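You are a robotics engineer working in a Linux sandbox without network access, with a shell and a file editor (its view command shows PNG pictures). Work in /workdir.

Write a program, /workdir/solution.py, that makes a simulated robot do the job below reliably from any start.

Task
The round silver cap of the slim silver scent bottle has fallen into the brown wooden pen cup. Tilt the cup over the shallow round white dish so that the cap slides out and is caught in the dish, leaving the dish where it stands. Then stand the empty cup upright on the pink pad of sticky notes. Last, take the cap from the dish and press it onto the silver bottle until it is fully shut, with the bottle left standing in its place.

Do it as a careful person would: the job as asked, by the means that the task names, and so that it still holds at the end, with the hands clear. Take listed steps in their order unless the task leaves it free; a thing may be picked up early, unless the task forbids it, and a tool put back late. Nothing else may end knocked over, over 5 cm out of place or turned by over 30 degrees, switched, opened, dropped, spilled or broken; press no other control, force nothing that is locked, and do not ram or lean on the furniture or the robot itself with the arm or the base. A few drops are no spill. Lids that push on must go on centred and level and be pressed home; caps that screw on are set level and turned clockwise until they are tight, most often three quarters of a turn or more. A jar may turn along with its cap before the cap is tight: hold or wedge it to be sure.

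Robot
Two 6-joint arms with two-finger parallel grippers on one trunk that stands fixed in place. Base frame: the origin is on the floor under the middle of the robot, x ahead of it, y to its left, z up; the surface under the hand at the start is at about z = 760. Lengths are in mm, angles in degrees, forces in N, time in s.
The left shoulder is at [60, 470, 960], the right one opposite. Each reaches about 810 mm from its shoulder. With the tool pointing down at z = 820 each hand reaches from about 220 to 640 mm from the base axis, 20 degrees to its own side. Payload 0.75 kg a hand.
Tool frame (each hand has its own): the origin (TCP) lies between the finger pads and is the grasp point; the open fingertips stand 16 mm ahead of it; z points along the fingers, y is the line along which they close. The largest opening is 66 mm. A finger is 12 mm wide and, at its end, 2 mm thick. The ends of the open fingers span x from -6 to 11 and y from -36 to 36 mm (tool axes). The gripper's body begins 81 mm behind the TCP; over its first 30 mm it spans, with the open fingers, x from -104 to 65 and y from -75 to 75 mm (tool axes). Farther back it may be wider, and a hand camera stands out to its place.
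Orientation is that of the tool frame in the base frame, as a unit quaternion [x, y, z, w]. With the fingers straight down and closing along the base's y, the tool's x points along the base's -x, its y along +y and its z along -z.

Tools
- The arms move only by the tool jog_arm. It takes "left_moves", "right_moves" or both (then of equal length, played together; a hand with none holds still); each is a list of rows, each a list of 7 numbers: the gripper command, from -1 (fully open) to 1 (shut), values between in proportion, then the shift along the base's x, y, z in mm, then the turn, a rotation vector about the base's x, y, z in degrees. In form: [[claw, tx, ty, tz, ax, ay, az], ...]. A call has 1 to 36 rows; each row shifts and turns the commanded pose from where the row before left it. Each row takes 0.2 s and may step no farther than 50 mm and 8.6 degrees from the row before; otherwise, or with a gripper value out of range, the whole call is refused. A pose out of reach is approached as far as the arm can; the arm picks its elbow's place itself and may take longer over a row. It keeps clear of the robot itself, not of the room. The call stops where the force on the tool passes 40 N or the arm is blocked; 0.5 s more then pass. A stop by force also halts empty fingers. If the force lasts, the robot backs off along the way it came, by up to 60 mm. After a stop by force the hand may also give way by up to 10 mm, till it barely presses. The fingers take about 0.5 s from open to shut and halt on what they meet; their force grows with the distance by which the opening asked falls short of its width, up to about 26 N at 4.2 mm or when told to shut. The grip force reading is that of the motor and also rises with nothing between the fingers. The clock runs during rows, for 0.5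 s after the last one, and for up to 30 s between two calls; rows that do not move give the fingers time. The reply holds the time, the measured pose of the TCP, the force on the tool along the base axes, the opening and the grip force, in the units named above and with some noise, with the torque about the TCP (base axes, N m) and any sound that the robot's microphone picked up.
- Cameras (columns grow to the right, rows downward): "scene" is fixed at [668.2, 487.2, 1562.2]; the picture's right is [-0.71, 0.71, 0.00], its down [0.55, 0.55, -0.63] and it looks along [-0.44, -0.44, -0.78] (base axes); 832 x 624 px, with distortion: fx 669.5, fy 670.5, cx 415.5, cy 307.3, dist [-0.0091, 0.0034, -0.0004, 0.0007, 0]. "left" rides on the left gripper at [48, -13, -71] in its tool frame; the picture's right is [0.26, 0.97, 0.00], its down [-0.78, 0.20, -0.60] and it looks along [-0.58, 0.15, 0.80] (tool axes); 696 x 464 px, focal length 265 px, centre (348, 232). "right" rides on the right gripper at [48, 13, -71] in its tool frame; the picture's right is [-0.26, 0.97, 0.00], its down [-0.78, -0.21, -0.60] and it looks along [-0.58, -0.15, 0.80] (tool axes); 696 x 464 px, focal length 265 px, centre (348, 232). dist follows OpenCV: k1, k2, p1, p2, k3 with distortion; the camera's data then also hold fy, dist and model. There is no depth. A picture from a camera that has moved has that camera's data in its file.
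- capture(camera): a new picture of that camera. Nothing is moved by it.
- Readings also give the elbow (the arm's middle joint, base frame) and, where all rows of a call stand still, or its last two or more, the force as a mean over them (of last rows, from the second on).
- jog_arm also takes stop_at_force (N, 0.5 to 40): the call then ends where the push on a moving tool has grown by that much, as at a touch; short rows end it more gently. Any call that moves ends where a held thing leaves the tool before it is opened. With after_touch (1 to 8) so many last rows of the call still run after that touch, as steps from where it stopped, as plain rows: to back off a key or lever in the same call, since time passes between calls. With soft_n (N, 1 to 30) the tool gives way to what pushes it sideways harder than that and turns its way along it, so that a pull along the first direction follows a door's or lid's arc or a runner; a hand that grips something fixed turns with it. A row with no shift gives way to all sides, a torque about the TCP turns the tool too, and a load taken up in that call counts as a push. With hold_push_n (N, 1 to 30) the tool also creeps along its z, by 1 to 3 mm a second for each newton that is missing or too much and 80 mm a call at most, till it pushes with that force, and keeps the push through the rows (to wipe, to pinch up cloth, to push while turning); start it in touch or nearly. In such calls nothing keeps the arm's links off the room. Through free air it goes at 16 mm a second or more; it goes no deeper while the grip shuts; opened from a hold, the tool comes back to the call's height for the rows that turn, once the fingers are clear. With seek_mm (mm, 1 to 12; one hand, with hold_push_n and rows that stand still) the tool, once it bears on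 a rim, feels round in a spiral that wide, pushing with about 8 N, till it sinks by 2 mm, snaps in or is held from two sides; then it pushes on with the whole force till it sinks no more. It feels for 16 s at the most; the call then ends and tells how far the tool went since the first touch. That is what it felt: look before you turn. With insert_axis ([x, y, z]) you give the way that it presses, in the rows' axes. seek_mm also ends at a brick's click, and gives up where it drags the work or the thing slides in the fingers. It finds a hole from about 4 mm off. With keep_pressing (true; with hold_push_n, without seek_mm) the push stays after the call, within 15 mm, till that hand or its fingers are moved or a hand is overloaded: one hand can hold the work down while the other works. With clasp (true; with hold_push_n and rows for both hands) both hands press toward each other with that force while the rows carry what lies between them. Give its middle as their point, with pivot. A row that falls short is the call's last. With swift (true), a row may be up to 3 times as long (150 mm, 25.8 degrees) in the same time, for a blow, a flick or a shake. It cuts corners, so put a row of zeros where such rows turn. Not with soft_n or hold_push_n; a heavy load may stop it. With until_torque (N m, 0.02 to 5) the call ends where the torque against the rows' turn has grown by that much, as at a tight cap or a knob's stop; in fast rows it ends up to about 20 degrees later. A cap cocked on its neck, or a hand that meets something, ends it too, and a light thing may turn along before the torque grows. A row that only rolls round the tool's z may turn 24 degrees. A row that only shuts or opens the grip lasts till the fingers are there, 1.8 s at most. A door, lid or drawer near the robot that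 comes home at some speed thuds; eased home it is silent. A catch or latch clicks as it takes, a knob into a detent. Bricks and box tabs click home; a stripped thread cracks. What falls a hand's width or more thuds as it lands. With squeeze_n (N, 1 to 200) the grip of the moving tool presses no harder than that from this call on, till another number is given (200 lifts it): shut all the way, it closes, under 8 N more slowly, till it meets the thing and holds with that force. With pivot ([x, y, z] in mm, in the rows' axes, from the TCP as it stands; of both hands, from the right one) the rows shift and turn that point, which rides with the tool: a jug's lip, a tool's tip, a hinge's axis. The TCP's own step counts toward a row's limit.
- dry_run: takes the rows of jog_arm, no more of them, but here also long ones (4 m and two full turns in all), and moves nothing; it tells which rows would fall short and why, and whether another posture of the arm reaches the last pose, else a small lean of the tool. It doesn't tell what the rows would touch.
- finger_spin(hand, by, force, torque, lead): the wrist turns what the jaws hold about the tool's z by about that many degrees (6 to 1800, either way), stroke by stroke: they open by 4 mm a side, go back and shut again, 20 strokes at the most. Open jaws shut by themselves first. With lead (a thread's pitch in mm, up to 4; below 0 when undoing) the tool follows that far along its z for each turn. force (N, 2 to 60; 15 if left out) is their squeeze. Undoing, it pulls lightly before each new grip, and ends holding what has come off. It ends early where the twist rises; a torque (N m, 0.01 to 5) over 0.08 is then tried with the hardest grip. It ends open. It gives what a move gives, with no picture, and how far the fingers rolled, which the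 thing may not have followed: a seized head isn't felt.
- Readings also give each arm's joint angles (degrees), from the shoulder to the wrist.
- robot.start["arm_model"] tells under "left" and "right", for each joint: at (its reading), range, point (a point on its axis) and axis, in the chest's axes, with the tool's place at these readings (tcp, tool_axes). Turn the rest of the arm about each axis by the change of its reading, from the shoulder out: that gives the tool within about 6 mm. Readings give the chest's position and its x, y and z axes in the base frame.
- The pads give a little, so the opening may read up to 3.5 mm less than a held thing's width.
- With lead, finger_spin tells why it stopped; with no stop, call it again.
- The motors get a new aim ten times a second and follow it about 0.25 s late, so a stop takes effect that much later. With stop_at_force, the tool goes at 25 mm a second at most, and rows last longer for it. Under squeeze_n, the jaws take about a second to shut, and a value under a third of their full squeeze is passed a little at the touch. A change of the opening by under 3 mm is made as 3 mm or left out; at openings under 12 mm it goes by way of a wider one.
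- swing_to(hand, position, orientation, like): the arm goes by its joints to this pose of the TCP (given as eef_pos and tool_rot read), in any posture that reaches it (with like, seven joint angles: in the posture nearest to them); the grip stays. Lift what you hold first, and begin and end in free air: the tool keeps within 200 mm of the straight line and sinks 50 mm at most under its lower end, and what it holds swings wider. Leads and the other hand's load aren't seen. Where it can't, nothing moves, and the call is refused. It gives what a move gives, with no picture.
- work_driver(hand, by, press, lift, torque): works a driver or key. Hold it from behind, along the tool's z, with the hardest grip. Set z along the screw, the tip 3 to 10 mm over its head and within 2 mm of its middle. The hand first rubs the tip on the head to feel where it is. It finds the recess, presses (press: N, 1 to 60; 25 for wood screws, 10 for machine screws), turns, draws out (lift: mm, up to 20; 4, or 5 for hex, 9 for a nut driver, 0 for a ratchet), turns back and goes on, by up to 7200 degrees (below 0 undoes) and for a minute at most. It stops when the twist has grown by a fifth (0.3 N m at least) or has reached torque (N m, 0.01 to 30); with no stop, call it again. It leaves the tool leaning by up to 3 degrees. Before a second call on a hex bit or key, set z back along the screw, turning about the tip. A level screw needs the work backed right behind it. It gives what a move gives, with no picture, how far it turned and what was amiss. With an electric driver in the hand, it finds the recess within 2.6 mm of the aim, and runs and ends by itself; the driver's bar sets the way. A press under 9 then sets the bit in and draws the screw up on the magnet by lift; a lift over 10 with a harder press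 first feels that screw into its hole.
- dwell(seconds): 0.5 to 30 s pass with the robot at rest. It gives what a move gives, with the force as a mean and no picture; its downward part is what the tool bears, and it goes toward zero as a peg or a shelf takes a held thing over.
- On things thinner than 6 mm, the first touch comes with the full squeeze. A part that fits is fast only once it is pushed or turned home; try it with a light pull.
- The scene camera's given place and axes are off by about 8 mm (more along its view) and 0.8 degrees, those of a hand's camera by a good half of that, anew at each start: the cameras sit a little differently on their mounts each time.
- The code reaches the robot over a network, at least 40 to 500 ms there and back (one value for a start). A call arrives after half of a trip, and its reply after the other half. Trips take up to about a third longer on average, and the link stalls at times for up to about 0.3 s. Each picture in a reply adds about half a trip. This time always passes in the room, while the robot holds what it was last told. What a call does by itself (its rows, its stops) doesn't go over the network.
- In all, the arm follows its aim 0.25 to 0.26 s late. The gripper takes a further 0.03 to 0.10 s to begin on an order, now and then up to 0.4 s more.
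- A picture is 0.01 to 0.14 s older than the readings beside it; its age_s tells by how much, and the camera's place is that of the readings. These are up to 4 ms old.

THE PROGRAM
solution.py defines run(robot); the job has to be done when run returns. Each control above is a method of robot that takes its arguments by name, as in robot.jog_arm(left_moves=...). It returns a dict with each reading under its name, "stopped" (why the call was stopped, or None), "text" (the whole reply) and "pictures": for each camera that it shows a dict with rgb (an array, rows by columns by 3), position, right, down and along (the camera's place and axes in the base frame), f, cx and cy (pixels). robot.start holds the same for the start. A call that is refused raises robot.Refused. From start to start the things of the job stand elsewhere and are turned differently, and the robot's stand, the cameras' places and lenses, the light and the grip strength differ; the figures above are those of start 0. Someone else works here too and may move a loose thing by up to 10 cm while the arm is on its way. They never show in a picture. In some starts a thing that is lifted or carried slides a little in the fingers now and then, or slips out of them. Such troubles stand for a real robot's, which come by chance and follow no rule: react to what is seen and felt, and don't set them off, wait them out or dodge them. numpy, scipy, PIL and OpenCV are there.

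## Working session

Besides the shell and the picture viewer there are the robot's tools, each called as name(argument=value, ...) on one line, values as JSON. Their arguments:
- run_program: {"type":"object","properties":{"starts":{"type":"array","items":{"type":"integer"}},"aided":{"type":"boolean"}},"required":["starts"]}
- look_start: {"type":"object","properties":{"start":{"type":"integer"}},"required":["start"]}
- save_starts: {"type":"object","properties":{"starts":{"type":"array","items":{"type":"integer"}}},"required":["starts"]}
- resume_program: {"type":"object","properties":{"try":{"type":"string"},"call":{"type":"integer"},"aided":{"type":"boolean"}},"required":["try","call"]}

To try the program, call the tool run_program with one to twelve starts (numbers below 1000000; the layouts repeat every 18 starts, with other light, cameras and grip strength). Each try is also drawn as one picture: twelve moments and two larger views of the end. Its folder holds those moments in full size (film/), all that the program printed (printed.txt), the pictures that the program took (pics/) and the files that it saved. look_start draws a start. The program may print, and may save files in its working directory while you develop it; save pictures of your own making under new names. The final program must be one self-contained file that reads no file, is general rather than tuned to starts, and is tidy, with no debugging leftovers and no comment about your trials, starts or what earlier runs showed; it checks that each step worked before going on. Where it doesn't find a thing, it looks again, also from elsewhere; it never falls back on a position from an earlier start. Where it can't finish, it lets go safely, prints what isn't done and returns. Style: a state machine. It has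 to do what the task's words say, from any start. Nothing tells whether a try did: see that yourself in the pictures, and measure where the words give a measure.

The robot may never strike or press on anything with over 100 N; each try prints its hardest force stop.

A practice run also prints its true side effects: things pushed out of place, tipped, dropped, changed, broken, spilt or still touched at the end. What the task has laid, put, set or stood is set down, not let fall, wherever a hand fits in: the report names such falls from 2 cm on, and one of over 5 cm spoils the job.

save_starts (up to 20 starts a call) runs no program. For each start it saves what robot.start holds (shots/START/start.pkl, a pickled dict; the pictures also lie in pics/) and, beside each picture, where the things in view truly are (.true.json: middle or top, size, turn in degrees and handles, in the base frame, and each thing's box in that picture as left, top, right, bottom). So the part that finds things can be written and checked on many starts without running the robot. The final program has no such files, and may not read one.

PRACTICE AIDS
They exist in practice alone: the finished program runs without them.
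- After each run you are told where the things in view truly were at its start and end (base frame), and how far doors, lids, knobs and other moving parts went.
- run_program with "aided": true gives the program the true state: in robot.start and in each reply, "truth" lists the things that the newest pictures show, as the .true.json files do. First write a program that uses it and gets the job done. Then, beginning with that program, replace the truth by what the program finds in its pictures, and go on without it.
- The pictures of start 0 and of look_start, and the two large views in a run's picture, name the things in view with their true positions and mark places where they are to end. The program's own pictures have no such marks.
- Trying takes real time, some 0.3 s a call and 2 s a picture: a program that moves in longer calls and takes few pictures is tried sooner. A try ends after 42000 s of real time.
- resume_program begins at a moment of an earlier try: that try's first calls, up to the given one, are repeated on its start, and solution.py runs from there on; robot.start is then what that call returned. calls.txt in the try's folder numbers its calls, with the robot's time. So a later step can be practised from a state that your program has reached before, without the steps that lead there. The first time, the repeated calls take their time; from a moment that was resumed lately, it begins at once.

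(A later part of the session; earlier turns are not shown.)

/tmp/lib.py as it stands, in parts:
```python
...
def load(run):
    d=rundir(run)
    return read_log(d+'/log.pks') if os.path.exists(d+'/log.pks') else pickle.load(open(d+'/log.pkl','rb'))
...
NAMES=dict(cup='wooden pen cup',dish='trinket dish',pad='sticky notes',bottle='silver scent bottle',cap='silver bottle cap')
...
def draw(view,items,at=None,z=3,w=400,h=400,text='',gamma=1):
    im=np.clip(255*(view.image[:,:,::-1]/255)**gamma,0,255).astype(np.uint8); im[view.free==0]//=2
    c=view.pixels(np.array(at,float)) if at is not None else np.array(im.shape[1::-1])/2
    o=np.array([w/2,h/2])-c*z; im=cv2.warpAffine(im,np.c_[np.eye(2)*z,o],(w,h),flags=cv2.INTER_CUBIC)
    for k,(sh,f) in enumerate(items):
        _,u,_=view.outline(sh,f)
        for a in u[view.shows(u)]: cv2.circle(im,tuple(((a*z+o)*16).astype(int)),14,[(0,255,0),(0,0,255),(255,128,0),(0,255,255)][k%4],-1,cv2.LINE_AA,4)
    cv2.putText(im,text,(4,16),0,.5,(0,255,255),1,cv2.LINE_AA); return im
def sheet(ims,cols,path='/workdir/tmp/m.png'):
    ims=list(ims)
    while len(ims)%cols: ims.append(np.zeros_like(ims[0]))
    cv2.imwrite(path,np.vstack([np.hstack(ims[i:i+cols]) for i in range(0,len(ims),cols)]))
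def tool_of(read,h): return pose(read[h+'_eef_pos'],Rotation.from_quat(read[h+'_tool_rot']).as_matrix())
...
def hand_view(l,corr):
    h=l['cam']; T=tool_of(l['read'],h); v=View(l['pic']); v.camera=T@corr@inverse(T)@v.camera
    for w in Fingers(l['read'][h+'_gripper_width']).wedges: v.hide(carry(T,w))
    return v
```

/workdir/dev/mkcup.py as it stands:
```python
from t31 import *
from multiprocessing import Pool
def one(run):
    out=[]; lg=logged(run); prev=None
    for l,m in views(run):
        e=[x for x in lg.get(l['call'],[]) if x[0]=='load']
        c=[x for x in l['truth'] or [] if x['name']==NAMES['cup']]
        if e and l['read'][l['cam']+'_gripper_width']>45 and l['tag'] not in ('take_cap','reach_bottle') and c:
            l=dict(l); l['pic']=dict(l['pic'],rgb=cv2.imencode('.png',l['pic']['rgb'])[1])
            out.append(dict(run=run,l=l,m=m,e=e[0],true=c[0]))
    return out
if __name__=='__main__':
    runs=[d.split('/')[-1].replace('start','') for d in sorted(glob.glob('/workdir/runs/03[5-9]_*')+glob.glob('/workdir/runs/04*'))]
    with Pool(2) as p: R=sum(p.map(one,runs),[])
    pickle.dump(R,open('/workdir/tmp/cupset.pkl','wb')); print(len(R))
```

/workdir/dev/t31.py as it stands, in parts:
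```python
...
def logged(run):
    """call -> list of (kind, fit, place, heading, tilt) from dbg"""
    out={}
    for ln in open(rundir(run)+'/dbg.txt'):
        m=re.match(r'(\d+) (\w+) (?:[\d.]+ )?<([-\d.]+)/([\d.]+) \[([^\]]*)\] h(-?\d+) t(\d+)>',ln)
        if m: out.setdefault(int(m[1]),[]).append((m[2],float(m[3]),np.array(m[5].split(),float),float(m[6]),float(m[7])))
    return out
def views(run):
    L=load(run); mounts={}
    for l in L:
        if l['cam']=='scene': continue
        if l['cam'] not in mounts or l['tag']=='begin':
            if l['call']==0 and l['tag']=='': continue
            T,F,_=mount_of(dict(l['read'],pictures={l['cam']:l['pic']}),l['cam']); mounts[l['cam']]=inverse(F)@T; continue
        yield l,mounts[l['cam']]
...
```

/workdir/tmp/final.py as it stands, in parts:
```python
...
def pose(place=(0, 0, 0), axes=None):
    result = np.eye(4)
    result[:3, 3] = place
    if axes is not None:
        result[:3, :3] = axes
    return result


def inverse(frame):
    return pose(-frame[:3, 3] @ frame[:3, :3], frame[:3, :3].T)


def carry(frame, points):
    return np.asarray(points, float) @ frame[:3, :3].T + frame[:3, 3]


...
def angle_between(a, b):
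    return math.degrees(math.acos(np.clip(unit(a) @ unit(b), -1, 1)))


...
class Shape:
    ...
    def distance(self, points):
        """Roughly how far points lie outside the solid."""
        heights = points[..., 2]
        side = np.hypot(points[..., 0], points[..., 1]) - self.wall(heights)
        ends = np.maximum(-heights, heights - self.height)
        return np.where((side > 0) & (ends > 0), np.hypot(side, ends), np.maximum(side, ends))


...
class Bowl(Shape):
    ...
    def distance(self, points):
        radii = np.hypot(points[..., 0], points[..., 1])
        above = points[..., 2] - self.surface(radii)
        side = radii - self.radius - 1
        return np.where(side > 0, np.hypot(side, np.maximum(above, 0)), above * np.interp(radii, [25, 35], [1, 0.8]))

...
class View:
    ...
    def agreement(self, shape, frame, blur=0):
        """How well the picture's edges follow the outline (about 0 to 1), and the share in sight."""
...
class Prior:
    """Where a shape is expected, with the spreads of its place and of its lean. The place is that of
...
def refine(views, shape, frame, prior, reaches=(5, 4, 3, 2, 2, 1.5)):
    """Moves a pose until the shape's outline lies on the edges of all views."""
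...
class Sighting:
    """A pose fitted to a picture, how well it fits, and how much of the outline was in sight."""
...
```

run_program(starts=[101,141,13,14,15,16,21,26,29,35], aided=true)

```text
start 101: the program ran to its end; ended at 315 s after 204 calls; force stops 0; side effects: none; picture: runs/043_start101/film.png
truly, at the start (base frame, mm): wooden pen cup middle [415.0, 67.0, 812.0], turned 141.0 degrees; trinket dish middle [431.0, -117.0, 772.0], turned -87.0 degrees; sticky notes middle [544.0, 11.0, 765.0], turned -156.0 degrees; silver scent bottle middle [429.0, -221.0, 819.0], turned -70.0 degrees; silver bottle cap middle [415.0, 67.0, 787.0], turned 141.0 degrees; mobile phone middle [625.0, 275.0, 765.0], turned 76.0 degrees; mug middle [695.0, -480.0, 807.0], turned -80.0 degrees; teaspoon middle [590.0, -520.0, 767.0], turned -78.0 degrees
truly, at the end (base frame, mm): wooden pen cup middle [546.0, 11.0, 822.0], turned -166.0 degrees; trinket dish middle [431.0, -117.0, 772.0], turned -87.0 degrees; sticky notes middle [544.0, 11.0, 765.0], turned -156.0 degrees; silver scent bottle middle [428.0, -220.0, 819.0], turned -70.0 degrees; silver bottle cap middle [428.0, -220.0, 886.0], turned -45.0 degrees
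truly, parts that move: dial turns from 0 (shut) to 355 (open) degrees: 0 at the start, 0 to 0 on the way, 0 at the end; kettle lid turns from 0 (shut) to 82 (open) degrees: -0 at the start, -0 to -0 on the way, -0 at the end
+++

start 141: the program ran to its end; ended at 265 s after 169 calls; force stops 0; side effects: none; picture: runs/043_start141/film.png
truly, at the start (base frame, mm): wooden pen cup middle [443.0, 166.0, 812.0], turned 102.0 degrees; trinket dish middle [468.0, 6.0, 772.0], turned -1.0 degrees; sticky notes middle [396.0, 339.0, 765.0], turned -74.0 degrees; silver scent bottle middle [404.0, -95.0, 819.0], turned 124.0 degrees; silver bottle cap middle [443.0, 166.0, 787.0], turned 102.0 degrees; mobile phone middle [575.0, 425.0, 765.0], turned 76.0 degrees; mug middle [645.0, -330.0, 807.0], turned -80.0 degrees; power bank middle [565.0, 525.0, 771.0], turned 108.0 degrees
truly, at the end (base frame, mm): wooden pen cup middle [398.0, 340.0, 822.0], turned 144.0 degrees; trinket dish middle [468.0, 6.0, 772.0], turned -1.0 degrees; sticky notes middle [396.0, 339.0, 765.0], turned -74.0 degrees; silver scent bottle middle [404.0, -95.0, 819.0], turned 124.0 degrees; teaspoon middle [540.0, -370.0, 767.0], turned -78.0 degrees; silver bottle cap middle [404.0, -95.0, 886.0], turned 73.0 degrees
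truly, parts that move: dial turns from 0 (shut) to 355 (open) degrees: 0 at the start, 0 to 0 on the way, 0 at the end; kettle switch turns from 0 (shut) to 14 (open) degrees: 0 at the start, 0 to 0 on the way, 0 at the end; kettle lid turns from 0 (shut) to 82 (open) degrees: -0 at the start, -0 to -0 on the way, -0 at the end
+++

start 13: the program ran to its end; ended at 288 s after 170 calls; force stops 0; side effects: none; picture: runs/043_start13/film.png
truly, at the start (base frame, mm): wooden pen cup middle [418.0, 260.0, 812.0], turned 153.0 degrees; trinket dish middle [347.0, 86.0, 772.0], turned 91.0 degrees; sticky notes middle [411.0, 409.0, 765.0], turned 82.0 degrees; silver scent bottle middle [457.0, -38.0, 819.0], turned -30.0 degrees; silver bottle cap middle [418.0, 260.0, 787.0], turned 153.0 degrees; mobile phone middle [525.0, 525.0, 765.0], turned 76.0 degrees; power bank middle [515.0, 625.0, 771.0], turned 108.0 degrees; mug middle [595.0, -230.0, 807.0], turned -80.0 degrees
truly, at the end (base frame, mm): wooden pen cup middle [409.0, 414.0, 822.0], turned -174.0 degrees; trinket dish middle [347.0, 86.0, 772.0], turned 91.0 degrees; sticky notes middle [411.0, 409.0, 765.0], turned 82.0 degrees; silver scent bottle middle [457.0, -38.0, 819.0], turned -31.0 degrees; mobile phone middle [525.0, 525.0, 765.0], turned 76.0 degrees; sponge middle [540.0, -560.0, 776.0]; teaspoon middle [490.0, -270.0, 767.0], turned -78.0 degrees
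truly, parts that move: spray bottle trigger turns from 0 (shut) to 20 (open) degrees: -0 at the start, -0 to -0 on the way, -0 at the end; kitchen scale tare button slides from 0 (shut) to 2 (open) mm: -0 at the start, -0 to -0 on the way, -0 at the end; dial turns from 0 (shut) to 355 (open) degrees: 0 at the start, 0 to 0 on the way, 0 at the end; kettle switch turns from 0 (shut) to 14 (open) degrees: 0 at the start, 0 to 0 on the way, 0 at the end; kettle lid turns from 0 (shut) to 82 (open) degrees: -0 at the start, -0 to -0 on the way, -0 at the end
+++

start 14: the program ran to its end; ended at 273 s after 174 calls; force stops 0; side effects: none; picture: runs/043_start14/film.png
truly, at the start (base frame, mm): wooden pen cup middle [487.0, 248.0, 812.0], turned 91.0 degrees; trinket dish middle [471.0, 95.0, 772.0], turned 117.0 degrees; sticky notes middle [380.0, 324.0, 765.0], turned 115.0 degrees; silver scent bottle middle [424.0, -116.0, 819.0], turned -115.0 degrees; silver bottle cap middle [487.0, 248.0, 787.0], turned 91.0 degrees; teaspoon middle [540.0, -270.0, 767.0], turned -78.0 degrees; mug middle [645.0, -230.0, 807.0], turned -80.0 degrees; mobile phone middle [575.0, 525.0, 765.0], turned 76.0 degrees; creased handkerchief middle [718.0, 197.0, 777.0], its own corners [[576.0, 335.0, 778.0], [578.0, 76.0, 780.0], [843.0, 70.0, 777.0], [841.0, 329.0, 781.0]], 100% lying open; mug middle [715.0, -130.0, 807.0], turned -125.0 degrees; table ironing board middle [715.0, 200.0, 768.0], turned -90.0 degrees; grey lead plug middle [691.0, 488.0, 763.0], turned 113.0 degrees
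truly, at the end (base frame, mm): wooden pen cup middle [384.0, 319.0, 822.0], turned 48.0 degrees; trinket dish middle [474.0, 100.0, 772.0], turned 117.0 degrees; sticky notes middle [380.0, 324.0, 765.0], turned 115.0 degrees; silver scent bottle middle [424.0, -116.0, 819.0], turned -115.0 degrees; silver bottle cap middle [424.0, -116.0, 886.0], turned -126.0 degrees; spray bottle trigger middle [714.0, -524.0, 985.0], turned to -0.0 degrees (shut 0.0, open 20.0); sponge middle [590.0, -560.0, 776.0]; teaspoon middle [540.0, -270.0, 767.0], turned -78.0 degrees; lid middle [720.0, -410.0, 970.0], turned -90.0 degrees
truly, parts that move: dial turns from 0 (shut) to 355 (open) degrees: 0 at the start, 0 to 0 on the way, 0 at the end; kettle switch turns from 0 (shut) to 14 (open) degrees: 0 at the start, 0 to 0 on the way, 0 at the end; iron heat dial turns from 0 (shut) to 270 (open) degrees: 0 at the start, 0 to 0 on the way, 0 at the end; spray bottle trigger turns from 0 (shut) to 20 (open) degrees: -0 at the start, -0 to -0 on the way, -0 at the end
+++

start 15: the program ran to its end; ended at 749 s after 430 calls; force stops 0; side effects: chrome scent/cap tipped; picture: runs/043_start15/film.png
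truly, at the start (base frame, mm): wooden pen cup middle [443.0, 166.0, 812.0], turned 102.0 degrees; trinket dish middle [468.0, 6.0, 772.0], turned -1.0 degrees; sticky notes middle [396.0, 339.0, 765.0], turned -74.0 degrees; silver scent bottle middle [404.0, -95.0, 819.0], turned 124.0 degrees; mobile phone middle [575.0, 425.0, 765.0], turned 76.0 degrees; power bank middle [565.0, 525.0, 771.0], turned 108.0 degrees; mug middle [645.0, -330.0, 807.0], turned -80.0 degrees
truly, at the end (base frame, mm): wooden pen cup middle [398.0, 340.0, 822.0], turned 25.0 degrees; trinket dish middle [468.0, 6.0, 772.0], turned -1.0 degrees; sticky notes middle [396.0, 339.0, 765.0], turned -74.0 degrees; silver scent bottle middle [404.0, -95.0, 819.0], turned 124.0 degrees; teaspoon middle [540.0, -370.0, 767.0], turned -78.0 degrees; power bank middle [565.0, 525.0, 771.0], turned 108.0 degrees; mobile phone middle [575.0, 425.0, 765.0], turned 76.0 degrees; lid middle [720.0, -510.0, 970.0], turned -90.0 degrees
truly, parts that move: dial turns from 0 (shut) to 355 (open) degrees: 0 at the start, 0 to 0 on the way, 0 at the end; kettle switch turns from 0 (shut) to 14 (open) degrees: 0 at the start, 0 to 0 on the way, 0 at the end
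Giving up: find_cap has been tried too often. ++Not done:

start 16: the program ran to its end; ended at 300 s after 190 calls; force stops 0; side effects: none; picture: runs/043_start16/film.png
truly, at the start (base frame, mm): wooden pen cup middle [341.0, 176.0, 812.0], turned -26.0 degrees; trinket dish middle [355.0, 47.0, 772.0], turned -10.0 degrees; sticky notes middle [302.0, 380.0, 765.0], turned 169.0 degrees; silver scent bottle middle [420.0, -135.0, 819.0], turned 121.0 degrees; mobile phone middle [525.0, 475.0, 765.0], turned 76.0 degrees; power bank middle [515.0, 575.0, 771.0], turned 108.0 degrees; grey lead plug middle [641.0, 438.0, 763.0], turned 113.0 degrees; mug middle [595.0, -280.0, 807.0], turned -80.0 degrees; mug middle [665.0, -180.0, 807.0], turned -125.0 degrees
truly, at the end (base frame, mm): wooden pen cup middle [300.0, 371.0, 822.0], turned -40.0 degrees; trinket dish middle [355.0, 47.0, 772.0], turned -10.0 degrees; sticky notes middle [302.0, 380.0, 765.0], turned 169.0 degrees; silver scent bottle middle [420.0, -136.0, 819.0], turned 121.0 degrees; mobile phone middle [525.0, 475.0, 765.0], turned 76.0 degrees; teaspoon middle [490.0, -320.0, 767.0], turned -78.0 degrees; power bank middle [515.0, 575.0, 771.0], turned 108.0 degrees; silver bottle cap middle [420.0, -136.0, 886.0], turned -156.0 degrees; sponge middle [540.0, -610.0, 776.0]
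truly, parts that move: kitchen scale tare button slides from 0 (shut) to 2 (open) mm: -0 at the start, -0 to -0 on the way, -0 at the end; spray bottle trigger turns from 0 (shut) to 20 (open) degrees: -0 at the start, -0 to -0 on the way, -0 at the end; dial turns from 0 (shut) to 355 (open) degrees: 0 at the start, 0 to 0 on the way, 0 at the end; kettle switch turns from 0 (shut) to 14 (open) degrees: 0 at the start, 0 to 0 on the way, 0 at the end
+++

start 21: the program ran to its end; ended at 180 s after 62 calls; force stops 0; side effects: wood cup is still touched; picture: runs/043_start21/film.png
truly, at the start (base frame, mm): wooden pen cup middle [423.0, 146.0, 812.0], turned -29.0 degrees; trinket dish middle [466.0, -8.0, 772.0], turned 115.0 degrees; sticky notes middle [443.0, 295.0, 765.0], turned -97.0 degrees; silver scent bottle middle [471.0, -178.0, 819.0], turned -50.0 degrees; silver bottle cap middle [423.0, 146.0, 787.0], turned -29.0 degrees
truly, at the end (base frame, mm): wooden pen cup middle [298.0, 466.0, 1051.0], turned 58.0 degrees; trinket dish middle [466.0, -8.0, 772.0], turned 115.0 degrees; sticky notes middle [443.0, 295.0, 765.0], turned -97.0 degrees; silver scent bottle middle [471.0, -178.0, 819.0], turned -50.0 degrees; silver bottle cap middle [294.0, 473.0, 1025.0], turned 123.0 degrees; teaspoon middle [590.0, -420.0, 767.0], turned -78.0 degrees
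Setback in reach_dish: the cup is not made out in the fingers. Setback in reach_dish: the left arm has no free way. Setback in reach_dish: the left arm has no free way. Setback in put_cup_down: there is no room to put the cup down. Setback in lower_load: the left arm has no free way. Setback in reach_cup: no arm can take the cup. Setback in reach_cup: no arm can take the cup. Setback in reach_cup: no arm can take the cup. Setback in reach_cup: no arm can take the cup. Setback in reach_cup: no arm can take the cup. Setback in reach_cup: no arm can take the cup. Setback in reach_cup: no arm can take the cup. Setback in reach_cup: no arm can take the cup. Giving up: survey has been tried too often. Not done: Not done: Not done:

start 26: the program ran to its end; ended at 325 s after 186 calls; force stops 0; side effects: none; picture: runs/043_start26/film.png
truly, at the start (base frame, mm): wooden pen cup middle [608.0, 241.0, 812.0], turned 174.0 degrees; trinket dish middle [498.0, 70.0, 772.0], turned -82.0 degrees; sticky notes middle [496.0, 363.0, 765.0], turned -142.0 degrees; silver scent bottle middle [436.0, -60.0, 819.0], turned -161.0 degrees
truly, at the end (base frame, mm): wooden pen cup middle [502.0, 366.0, 822.0], turned -177.0 degrees; trinket dish middle [498.0, 70.0, 772.0], turned -82.0 degrees; sticky notes middle [496.0, 363.0, 765.0], turned -142.0 degrees; silver scent bottle middle [437.0, -57.0, 819.0], turned -161.0 degrees
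truly, parts that move: dial turns from 0 (shut) to 355 (open) degrees: 0 at the start, 0 to 0 on the way, 0 at the end
+++

start 29: the program ran to its end; ended at 304 s after 170 calls; force stops 0; side effects: none; picture: runs/043_start29/film.png
truly, at the start (base frame, mm): wooden pen cup middle [415.0, 67.0, 812.0], turned 141.0 degrees; trinket dish middle [431.0, -117.0, 772.0], turned -87.0 degrees; sticky notes middle [544.0, 11.0, 765.0], turned -156.0 degrees; silver scent bottle middle [429.0, -221.0, 819.0], turned -70.0 degrees
truly, at the end (base frame, mm): wooden pen cup middle [545.0, 12.0, 822.0], turned 149.0 degrees; trinket dish middle [432.0, -116.0, 772.0], turned -87.0 degrees; sticky notes middle [544.0, 11.0, 765.0], turned -156.0 degrees; silver scent bottle middle [429.0, -221.0, 819.0], turned -70.0 degrees; silver bottle cap middle [429.0, -221.0, 886.0], turned 72.0 degrees; teaspoon middle [590.0, -520.0, 767.0], turned -78.0 degrees
truly, parts that move: kettle lid turns from 0 (shut) to 82 (open) degrees: -0 at the start, -0 to -0 on the way, -0 at the end
+++

start 35: the program ran to its end; ended at 459 s after 272 calls; force stops 0; side effects: none; picture: runs/043_start35/film.png
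truly, at the start (base frame, mm): wooden pen cup middle [397.0, 133.0, 812.0], turned -86.0 degrees; trinket dish middle [472.0, -9.0, 772.0], turned -107.0 degrees; sticky notes middle [457.0, 238.0, 765.0], turned -90.0 degrees; silver scent bottle middle [420.0, -122.0, 819.0], turned 131.0 degrees; silver bottle cap middle [397.0, 133.0, 787.0], turned -86.0 degrees; mobile phone middle [575.0, 425.0, 765.0], turned 76.0 degrees; mug middle [645.0, -330.0, 807.0], turned -80.0 degrees; teaspoon middle [540.0, -370.0, 767.0], turned -78.0 degrees; creased handkerchief middle [718.0, 97.0, 777.0], its own corners [[576.0, 235.0, 778.0], [578.0, -24.0, 780.0], [843.0, -30.0, 777.0], [841.0, 229.0, 781.0]], 100% lying open; table ironing board middle [715.0, 100.0, 768.0], turned -90.0 degrees
truly, at the end (base frame, mm): wooden pen cup middle [464.0, 231.0, 822.0], turned -35.0 degrees; trinket dish middle [471.0, -8.0, 772.0], turned -108.0 degrees; sticky notes middle [457.0, 238.0, 765.0], turned -90.0 degrees; silver scent bottle middle [418.0, -123.0, 819.0], turned 131.0 degrees; silver bottle cap middle [418.0, -123.0, 886.0], turned 61.0 degrees; teaspoon middle [540.0, -370.0, 767.0], turned -78.0 degrees; power bank middle [565.0, 525.0, 771.0], turned 108.0 degrees; mobile phone middle [575.0, 425.0, 765.0], turned 76.0 degrees
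truly, parts that move: dial turns from 0 (shut) to 355 (open) degrees: 0 at the start, 0 to 0 on the way, 0 at the end; kettle switch turns from 0 (shut) to 14 (open) degrees: 0 at the start, 0 to 0 on the way, 0 at the end; kettle lid turns from 0 (shut) to 82 (open) degrees: -0 at the start, -0 to -0 on the way, -0 at the end; spray bottle trigger turns from 0 (shut) to 20 (open) degrees: -0 at the start, -0 to -0 on the way, -0 at the end; desk fan vanes turns from 0 (shut) to 180 (open) degrees: 0 at the start, 0 to 0 on the way, 0 at the end
Setback in search_table: the cap is nowhere to be seen. +++
```

```bash
cd /workdir/dev; python3 sm.py 43_15 43_21 43_35 | cut -c1-2500; python3 sm.py 43 | grep -vE 'start(15|21|35)' | grep -oE '^[0-9_a-z]+:|SLID[^ ]*|hk[-0-9.]+|<[a-z]+@[0-9]+>|LAY_CAP|MOVED[^ ]*|\[NONE\]' | tr '\n' ' '
```

```text
043_start15: [l e122. s8 p35] TAKE_CUP@10 (cup1.12 load1.23) [l e91. s4 p-10] SLID31/66@25 (load1.02) [l e72. s1 p71] SLID9/8@29 (load1.29) [l e72. s1 p63] <pped@40> (load1.17) [l e114. s8 p35] TAKE_CUP@48 (cup1.17 load1.24) [l e91. s4 p-10] (load1.19) POUR@64 <thud@71> (load1.10) g0.87 [l e138. s11 p35] (load1.21) STAND_CUP@87 (load1.16 pad1.13 stood1.26) FIND_CAP@97 [l e73. s31 p72] (dish0.72 cap0.83) [l e75. s4 p59] TAKE_CAP@103 (cap0.79 load0.88) LAY_CAP@114 [l e83. s2 p44] (load0.71 dish1.09) FIND_CAP@125 [l e72. s31 p72] (dish0.87 cap0.88) [l e63. s2 p65] TAKE_CAP@130 (cap0.79 load0.91) LAY_CAP@142 [l e77. s6 p50] SLID5/3@144 (load0.84 dish0.80) FIND_CAP@151 [l e67. s31 p72] (dish0.98 cap0.73) [l e56. s2 p67] TAKE_CAP@155 (cap0.89 load0.96) LAY_CAP@169 [l e65. s3 p65] (load0.86 dish0.73) FIND_CAP@179 [l e71. s31 p72] (dish0.69 cap0.85) [l e67. s2 p64] TAKE_CAP@183 (cap0.91 load0.87) LAY_CAP@195 [l e66. s3 p65] (load0.86 dish0.77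) FIND_CAP@209 [l e71. s31 p72] (dish0.67 cap0.87) [l e61. s2 p67] TAKE_CAP@213 (cap0.88 load0.92) LAY_CAP@224 [l e65. s3 p65] (load0.86 dish0.75) FIND_CAP@235 [l e71. s31 p72] (dish0.75 cap0.86) [l e62. s2 p67] TAKE_CAP@239 (cap0.90 load0.93) LAY_CAP@251 [l e66. s3 p64] (load0.84 dish0.80) FIND_CAP@261 [l e71. s31 p72] (dish0.72 cap0.88) [l e61. s2 p67] TAKE_CAP@265 (cap0.86 load0.91) LAY_CAP@277 [l e64. s2 p66] (load0.87 dish0.78) FIND_CAP@288 [l e71. s31 p72] (dish0.71 cap0.85) [l e63. s2 p66] TAKE_CAP@292 (cap0.86 load0.89) LAY_CAP@308 [l e64. s3 p66] <pped@317> (load0.83 dish0.70) FIND_CAP@319 [l e71. s31 p72] (dish0.76 cap0.86) [l e63. s2 p67] TAKE_CAP@323 (cap0.92 load0.91) LAY_CAP@334 [l e65. s2 p66] (load0.85 dish0.79) FIND_CAP@345 [l e71. s31 p72] (dish0.72 cap0.83) [l e62. s2 p67] TAKE_CAP@349 (cap0.92 load0.93) LAY_CAP@360 [l e66. s6 p64] (load0.83 dish0.77) FIND_CAP@371 [l e71. s31 p72] (dish0.70 cap0.86) [l e62. s2 p67] TAKE_CAP@375 (cap0.89 load0.90) LAY_CAP@387 [l e65. s3 p65] (load0.85 dish0.79) FIND_CAP@402 [l e71. s31 p72] (dish0.70 cap0.86) [l e62. s2 p67] TAKE_CAP@406 (cap0.90 load0.89) LAY_CAP@417 [l e65. s2 p65] (load0.84 dish0.66) FIND_CAP@427 !!Giving up: find_cap has been tried too often. !!Not done: pressing the cap home on the bottle

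043_start21: [l e111. s8 p35] TAKE_CUP@10 (cup1.03 load1.12) [l e83. s4 p-10] SLID32/113@25 (load0.77) !!Setback in reach_dish: the cup is not made out in the fingers. RECOVER@25 [l e83. s4 p-10] SLID58/122@30 (load0.93) [l e95. s12 p22] !!Setback in reach_dish: the left arm has no free way. RECOVER@30 [l e95. s12 p22] !!Setback in reach_dish: the left arm has no free way. RECOVER@32 !!Setback in put_cup_down: there is no room to put the cup down. RECOVER@34 [l e89. s83 p85] !!Setback in lower_load: the left arm has no free way. RECOVER@36 [l e89. s83 p85] <pped@42> RECOVER@44 find-cup0.43 [r e106. s117 p80] [r e53. s129 p80] !!Setback in reach_cup: no arm can take the cup. RECOVER@52 !!Setback in reach_cup: no arm can take the cup. RECOVER@56 !!Setback in reach_cup: no arm can take the cup. RECOVER@57 !!Setback in reach_cup: no arm can take the cup. RECOVER@58 !!Setback in reach_cup: no arm can take the cup. RECOVER@59 !!Setback in reach_cup: no arm can take the cup. RECOVER@60 !!Setback in reach_cup: no arm can take the cup. RECOVER@61 !!Setback in reach_cup: no arm can take the cup. RECOVER@62 !!Giving up: survey has been tried too often. !!Not done: tilting the cap out of the cup into the dish !!Not done: standing the cup on the pad !!Not done: pressing the cap home on the bottle

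043_start35: [l e116. s8 p35] TAKE_CUP@10 (cup1.01 load1.18) [l e85. s4 p-11] (load1.15) POUR@25 <thud@39> (load1.20) g0.96 [l e130. s11 p36] (load1.17) STAND_CUP@49 (load1.10 pad0.48 stood1.22) FIND_CAP@64 [l e86. s28 p58] (dish0.83) [l e91. s31 p58] (dish0.86 cap0.27) SEARCH_TABLE@70 [l e71. s10 p85] (cap0.32) !!Setback in search_table: the cap is nowhere to be seen. RECOVER@74 FIND_CAP@78 [l e66. s31 p72] (dish0.87 cap0.91) [l e79. s2 p57] TAKE_CAP@82 (cap0.77 load0.88) LAY_CAP@94 [l e67. s4 p62] (load0.92 dish0.80) FIND_CAP@106 [l e67. s31 p72] (dish0.70 cap0.85) [r e58. s-2 p56] TAKE_CAP@111 (cap0.95 load0.85) LAY_CAP@127 [r e64. s7 p65] (load0.87 dish0.69) FIND_CAP@136 [r e70. s15 p72] (dish0.86 cap0.74) [l e57. s0 p70] TAKE_CAP@141 (cap0.81 load0.80) [l e77. s16 p0] (load0.70 bottle0.56) POST_WATCHER@156 [r e115. s22 p40] (post0.70) (load0.76 bottle0.75 cross0.58) HOOK_CAP@166 (load0.72 bottle0.52 cross0.56) hk-0.8 [ 3. -4. 118.] t16 b0 (load0.76 bottle0.72 cross0.59) HOOK_CAP@192 (load0.67 bottle0.49 cross0.60) hk-8. [ 2. -4. 111.] t16 b1 [r e76. s49 p86] PRESS_CAP@237 <snap@260> (capped0.84)

043_start101: <thud@80> hk-6.4 <snap@197> 043_start13: SLID8/95@27 <thud@40> <pped@59> hk-6.6 <snap@157> 043_start14: SLID7/48@31 SLID7/3@48 <pped@63> SLID3/5@96 hk-6.6 <snap@164> 043_start141: <thud@38> hk-5.6 <snap@157> 043_start16: hk-0.9 hk-5.8 <snap@179> 043_start26: <thud@39> <pped@58> LAY_CAP <pped@87> hk-6.4 <snap@174> 043_start29: SLID12/1@47 LAY_CAP SLID4/1@100 hk-6.5 <snap@159> 
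```

```bash
cd /workdir/dev; grep -E '^[0-9]+ (cap 0|plan|down)' ../runs/043_start15/dbg.txt | sed -n '10,40p' | cut -c1-170; grep -E '^[0-9]+ (load|cup)' ../runs/043_start21/dbg.txt | cut -c1-190; grep -E '^[0-9]+ (cap|dish|stray)' ../runs/043_start35/dbg.txt | head -12 | cut -c1-150; cat > t57.py <<'E'
from t31 import *
ims=[]
for a in sys.argv[1:]:
  run,calls=a.split(':'); calls=eval('['+calls+']'); lg=logged(run)
  for l,m in views(run):
    if l['call'] in calls:
        v=hand_view(l,m); c=[x for x in l['truth'] or [] if x['name']==NAMES['cup']]
        v.free[:]=1
        ims.append(draw(v,[],None,.65,452,302,f"{run} {l['call']} t{c and c[0]['tilt']} w{l['read'][l['cam']+'_gripper_width']}",gamma=.6))
sheet(ims,3)
E
python3 t57.py 43_21:22,25,30 43_15:25,29 43_35:67,70,74,80
```

```text
97 plan left [49. 40. 73. -0. 49. -0.] spare 31 pitch 72  | 
101 cap 0.95 <0.83/1.00 [467.8   6.  807.2] h-11 t179> 1.65 | cap [470.0, 5.0, 787.0] t180
101 plan left [50. 47. 75. -7. 27.  9.] spare 4 pitch 59 opening=42 | 
114 plan left [41. 47. 83. 70. 25. 88.] spare 2 pitch 44 heading=285 dip=15 | 
123 down [-3.5 16.9 28.6] [-14.2, 11.2, 9.7] | cup [398.0, 340.0, 822.0] t0 pad [396.0, 339.0, 765.0] t0 cap [469.0, 5.0, 784.0] t104
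125 plan left [49. 41. 72. -0. 49. -0.] spare 31 pitch 72  | 
128 cap 0.94 <0.88/1.00 [461.   27.4 782.3] h-76 t90> 1.82 | cap [468.0, 9.0, 780.0] t90
128 plan left [ 45.  52.  63.  18.  45. -42.] spare 2 pitch 65 opening=42 | 
142 plan left [ 42.  48.  77.  47.  28. -70.] spare 6 pitch 50 heading=285 dip=-15 | 
149 down [-3.6 17.1 17.6] [-10.1, 11.1, 6.5] | cup [398.0, 340.0, 822.0] t0 pad [396.0, 339.0, 765.0] t0 cap [472.0, 3.0, 783.0] t74
151 plan left [ 44.  44.  67.  11.  54. -35.] spare 31 pitch 72  | 
153 cap 0.94 <0.73/1.00 [466.   18.4 782.3] h-74 t92> 1.67 | cap [473.0, -1.0, 780.0] t90
153 plan left [ 45.  55.  56.  15.  49. -36.] spare 2 pitch 67 opening=42 | 
169 plan left [ 47.  51.  65.   8.  41. -19.] spare 3 pitch 65 heading=300 dip=0 | 
177 down [-8.4 16.9 19.4] [3.2, -2.6, 5.9] | cup [398.0, 340.0, 822.0] t0 pad [396.0, 339.0, 765.0] t0 cap [472.0, 5.0, 780.0] t89
179 plan left [49. 41. 71. -0. 50. -0.] spare 31 pitch 72  | 
181 cap 0.92 <0.85/1.00 [460.7  21.9 782.1] h-60 t92> 1.71 | cap [472.0, 5.0, 780.0] t90
181 plan left [ 47.  50.  67.  10.  38. -20.] spare 2 pitch 64 opening=42 | 
195 plan left [ 47.  50.  66.   9.  39. -19.] spare 3 pitch 65 heading=300 dip=0 | 
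207 down [-8.2 15.7 20.9] [3.9, -3.8, 5.0] | cup [398.0, 340.0, 822.0] t0 pad [396.0, 339.0, 765.0] t0 cap [472.0, 4.0, 781.0] t89
209 plan left [49. 41. 71. -0. 50. -0.] spare 31 pitch 72  | 
211 cap 0.91 <0.87/1.00 [460.7  20.9 782.1] h-60 t92> 1.74 | cap [472.0, 4.0, 780.0] t90
211 plan left [ 47.  53.  61.   8.  45. -18.] spare 2 pitch 67 opening=42 | 
224 plan left [ 47.  51.  65.   8.  40. -19.] spare 3 pitch 65 heading=300 dip=0 | 
233 down [-9.3 15.7 19. ] [3.6, -4.8, 4.9] | cup [398.0, 340.0, 822.0] t0 pad [396.0, 339.0, 765.0] t0 cap [471.0, 4.0, 780.0] t89
235 plan left [49. 41. 71. -0. 50. -0.] spare 31 pitch 72  | 
237 cap 0.90 <0.86/1.00 [459.5  21.2 782.8] h-60 t91> 1.68 | cap [471.0, 4.0, 780.0] t90
237 plan left [ 47.  52.  62.   8.  43. -18.] spare 2 pitch 67 opening=42 | 
251 plan left [ 47.  50.  66.   9.  39. -20.] spare 3 pitch 64 heading=300 dip=0 | 
259 down [-10.   14.1  19.2] [0.7, -0.6, 6.5] | cup [398.0, 340.0, 822.0] t0 pad [396.0, 339.0, 765.0] t0 cap [470.0, 3.0, 780.0] t89
261 plan left [49. 41. 71. -0. 50. -0.] spare 31 pitch 72  | 
11 cup <1.30/1.00 [436.8 151.9 755.6] h-70 t1> [14.   1.  -4.4] [0.8 0.3 0.9] | cup [423.0, 146.0, 812.0] t0
13 cup <1.31/1.00 [436.5 150.3 756.7] h-27 t0> [-0.3 -1.6  1.1] [-0.6 -0.  -0.2] | cup [423.0, 146.0, 812.0] t0
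15 cup <1.20/1.00 [435.6 150.2 757.1] h-74 t1> [-0.9 -0.2  0.3] [ 0.4 -0.1  0.6] | cup [423.0, 146.0, 812.0] t0
17 cup <1.03/0.84 [435.1 150.5 757.7] h-89 t1> [-0.4  0.3  0.7] [ 0.3 -0.1  1.1] | cup [423.0, 146.0, 812.0] t0
21 load <1.12/0.73 [434.7 151.1 775.4] h-64 t1> [ 2.1 -0.6 -0.9] [1.2 0.3 0.6] 56.80 | cup [423.0, 146.0, 830.0] t0
25 load <0.77/0.67 [ 412.4 -111.9  867.4] h111 t74> [-30.8   0.5  32.2] [ 47.  -40.  112.9] 58.40 | cup [389.0, -64.0, 876.0] t71
30 load <0.93/0.84 [386.5 -24.5 876.3] h-32 t83> [-23.4  -0.  -57.6] [122.5  37.2  -2.9] 56.80 | cup [384.0, -52.0, 855.0] t75
68 dish <0.83/0.94 [475.9  -0.9 761.6] h46 t4> | dish [472.0, -9.0, 772.0] t0
68 cap 0.64 False False | cap [460.0, 7.0, 783.0] t101
70 dish <0.86/0.88 [479.6  -1.3 760.6] h32 t3> | dish [472.0, -9.0, 772.0] t0
70 cap 0.69 <0.27/1.00 [434.9  39.3 780.9] h-29 t61> 0.67 | cap [460.0, 7.0, 783.0] t101
72 stray [540.7 209.7 773. ] 0.59 | 
72 stray [535.  259.6 773. ] 0.54 | 
72 stray [558.5 230.6 773. ] 0.53 | 
74 cap 0.67 <0.32/1.00 [593.7 226.4 771. ] h-24 t98> 0.82 | cap [460.0, 7.0, 783.0] t101
80 dish <0.87/0.86 [473.1  -2.9 762.5] h32 t3> | dish [472.0, -9.0, 772.0] t0
80 cap 0.80 <0.91/1.00 [448.9  27.4 789.3] h-52 t102> 1.47 | cap [460.0, 7.0, 783.0] t101
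83 cap <0.77/1.00 [450.3  30.5 787.8] h-52 t102> 1.17 | cap [460.0, 7.0, 783.0] t101
86 cap <0.90/1.00 [451.3  31.2 788.6] h-52 t102> 1.33 | cap [460.0, 7.0, 783.0] t101
```

View /workdir/tmp/m.png

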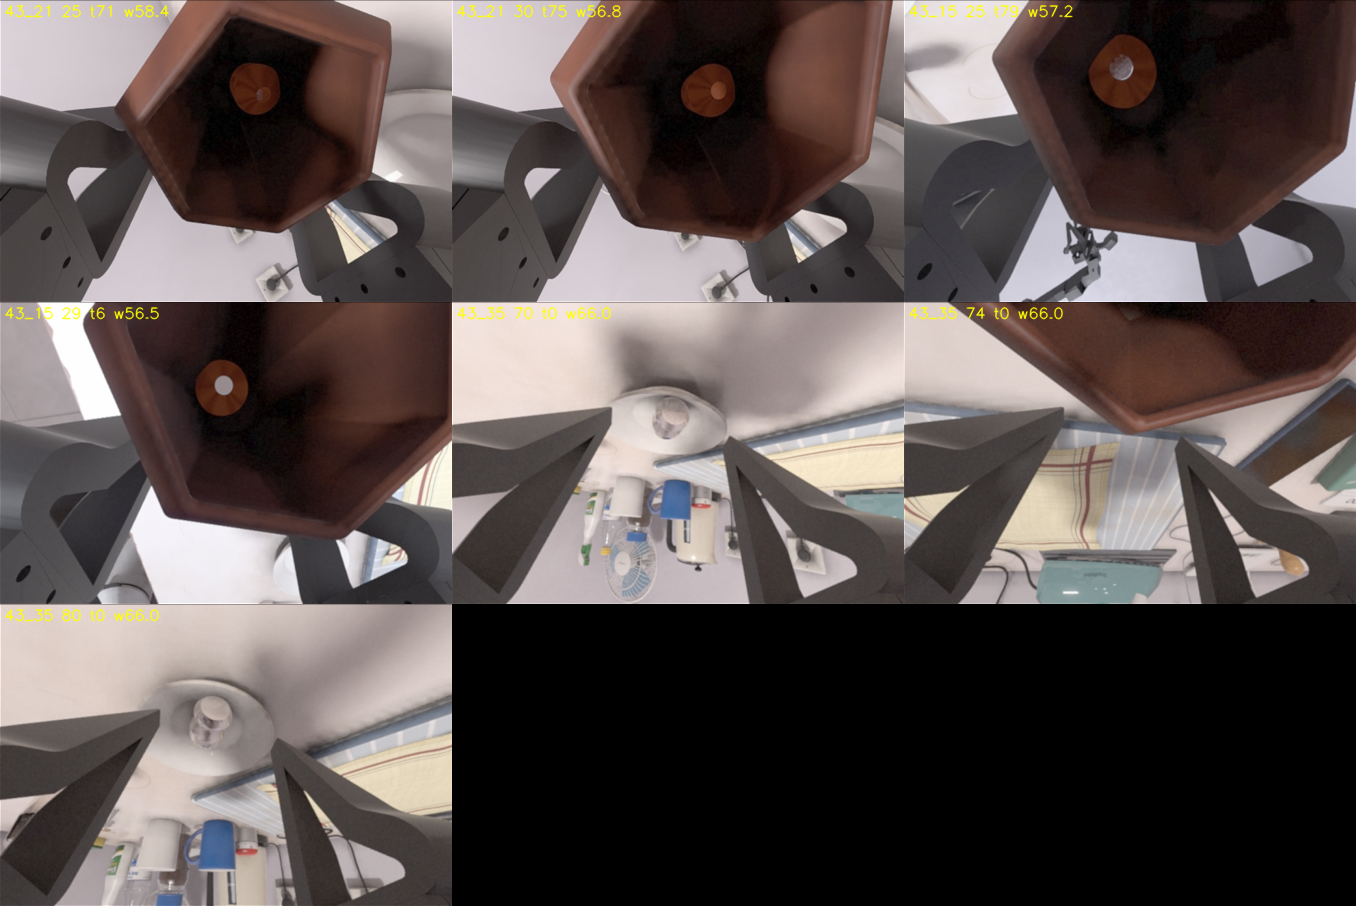

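```bash
cd /workdir/dev; sed -i "s/runs\/03\[5-9\]_\*/runs\/03[59]_*/" mkcup.py; python3 mkcup.py; cat > t66.py <<'E'
from t31 import *
import copy
from multiprocessing import Pool
R=pickle.load(open('/workdir/tmp/cupset.pkl','rb'))
W={'039_41':(28,53,69,95,103,106,123,133,143,146,164,183,193),'041_41':(30,35,37),'043_21':(25,30),'043_15':(25,29,31),'035_8':(25,),'041_61':(31,),'040_60':(31,),'043_13':(27,),'043_14':(31,),'039_34':(51,),'043_35':(22,21,20,23,24)}
K=[r for r in R if r['l']['call'] in W.get(r['run'],())]
def could(shape, frame):
    points = carry(inverse(frame), [(3, 0, 8), (0, 0, -72), (48, 0, -71)])
    pinch, palm, camera = shape.distance(points)
    return pinch < 4 and points[0,2]<(80 if frame[2,2]<0 else 57) and palm > 0 and camera>0 and abs(carry(frame, UP * 25)[1]) < 8
holds = [inverse(pose(np.array([offset, 0, height]) - aim(0, pitch) @ [3, 0, 6], aim(0, pitch)))
         for pitch in range(-60, 150, 5) for height in range(8, 80, 6) for offset in range(-20, 21, 5)]
holds=[h for h in holds if could(CUP,h)]
def wide(view,tool,blur,reaches,n,tilt):
    def closeness(seed):
        fit, share = view.agreement(CUP, seed, blur)
        return fit * share ** 0.25
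    seeds = sorted((tool @ hold for hold in holds), key=closeness, reverse=True)
    seeds=[refine([view], CUP, seed, Prior(seed, 4, tilt), reaches) for seed in seeds[:n]]
    def fitted(seeds):
        found = [Sighting(view, CUP, refine([view], CUP, seed, Prior(seed, 4, 4))) for seed in seeds]
        return sorted((e for e in found if e.share > 0.15 and could(CUP, inverse(tool) @ e.frame)),
                      key=lambda e: 0.02 * abs(carry(inverse(tool) @ e.frame, UP * 25)[1]) - e.fit*e.share**.1)
    return fitted(e.frame for e in fitted(seeds)[:4])[0]
def views2(r):
    l=dict(r['l']); l['pic']=dict(l['pic'],rgb=cv2.imdecode(l['pic']['rgb'],1)); v=hand_view(l,r['m']); T=tool_of(l['read'],l['cam'])
    b=copy.copy(v); b.free=np.zeros_like(v.free); b.free[3:-3,3:-3]=1; b.fields={}
    return v,b,T
def tell(s,T,r):
    f=inverse(s.frame)@T
    return f"{s.fit:.2f}/{s.share:.2f} dt{angle_between(s.frame[:3,2],UP)-r['true']['tilt']:3.0f} p{math.degrees(math.atan2(-f[2,2],-f[2,0])):4.0f} h{carry(f,[3,0,6])[2]:3.0f}"
def job(r):
    v,b,T=views2(r); out=[]
    for args in((12,(40,28,18,12,8),60,4),(20,(60,45,30,18,12,8),100,6)):
        s=wide(b,T,*args); out.append(tell(s,T,r))
    return (r['run'],r['l']['call'],*out),draw(b,[(CUP,s.frame)],None,.46,320,214,f"{r['run']} {r['l']['call']} {s.fit:.2f}",gamma=.55)
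if __name__=='__main__':
  with Pool(2) as p:
    O=p.map(job,K)
    for o,_ in O: print(*o,sep=' | ')
    sheet([i for _,i in O],5)
E
time python3 t66.py
```

```text
035_8 | 25 | 0.98/0.67 dt -2 p  50 h 19 | 0.98/0.67 dt -2 p  50 h 19
039_34 | 51 | 1.03/0.93 dt -3 p  21 h 17 | 1.03/0.93 dt -3 p  21 h 17
039_41 | 28 | 0.94/0.62 dt -1 p 113 h 43 | 0.94/0.62 dt -1 p 113 h 43
039_41 | 53 | 1.21/0.50 dt -1 p 122 h 37 | 1.21/0.50 dt -1 p 122 h 37
039_41 | 69 | 1.34/0.50 dt -1 p 126 h 32 | 1.31/0.50 dt -1 p 126 h 32
039_41 | 95 | 1.07/0.78 dt -1 p 127 h 30 | 1.07/0.78 dt -1 p 127 h 30
039_41 | 103 | 1.18/0.65 dt 13 p 142 h 38 | 1.18/0.65 dt 13 p 142 h 38
039_41 | 106 | 0.63/1.00 dt-13 p -40 h  9 | 0.74/0.28 dt 25 p 144 h 32
039_41 | 123 | 0.45/0.95 dt 21 p 138 h 20 | 0.39/1.00 dt 11 p -62 h  9
039_41 | 133 | 0.69/1.00 dt-27 p -32 h 13 | 0.68/1.00 dt-15 p -44 h 16
039_41 | 143 | 1.18/0.95 dt  1 p 137 h 20 | 1.18/0.95 dt  1 p 137 h 20
039_41 | 146 | 0.32/0.92 dt 11 p -61 h 35 | 0.42/0.94 dt 22 p 139 h  6
039_41 | 164 | 0.60/0.70 dt  6 p 133 h 26 | 0.64/0.69 dt  6 p 133 h 27
039_41 | 183 | 0.60/1.00 dt-12 p -44 h 25 | 0.61/1.00 dt-12 p -45 h 24
039_41 | 193 | 0.56/0.45 dt  6 p 132 h 27 | 0.64/0.97 dt  6 p 132 h 16
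040_60 | 31 | 1.06/1.00 dt  1 p  67 h 47 | 1.06/1.00 dt  1 p  67 h 47
041_41 | 30 | 0.78/0.81 dt-13 p  77 h 38 | 1.00/0.51 dt-17 p  78 h 32
041_41 | 35 | 1.17/0.31 dt  3 p 107 h 37 | 1.25/0.29 dt  3 p 108 h 37
041_41 | 37 | 0.90/0.44 dt -3 p 107 h 40 | 1.31/0.45 dt -3 p 107 h 40
041_61 | 31 | 1.16/0.89 dt -1 p  41 h 74 | 1.16/0.89 dt -1 p  41 h 74multiprocessing.pool.RemoteTraceback: 
"""
Traceback (most recent call last):
  File "/workdir/dev/mkcup.py", line 4, in one
    out=[]; lg=logged(run); prev=None
               ~~~~~~^^^^^
  File "/workdir/dev/t31.py", line 6, in logged
    for ln in open(rundir(run)+'/dbg.txt'):
              ~~~~^^^^^^^^^^^^^^^^^^^^^^^^
FileNotFoundError: [Errno 2] No such file or directory: '/workdir/runs/042_start128/dbg.txt'
"""

The above exception was the direct cause of the following exception:

Traceback (most recent call last):
  File "/workdir/dev/mkcup.py", line 14, in <module>
    with Pool(2) as p: R=sum(p.map(one,runs),[])
                             ~~~~~^^^^^^^^^^
FileNotFoundError: [Errno 2] No such file or directory: '/workdir/runs/042_start128/dbg.txt'

real	0m53.997s
user	1m36.843s
sys	0m0.409s
```

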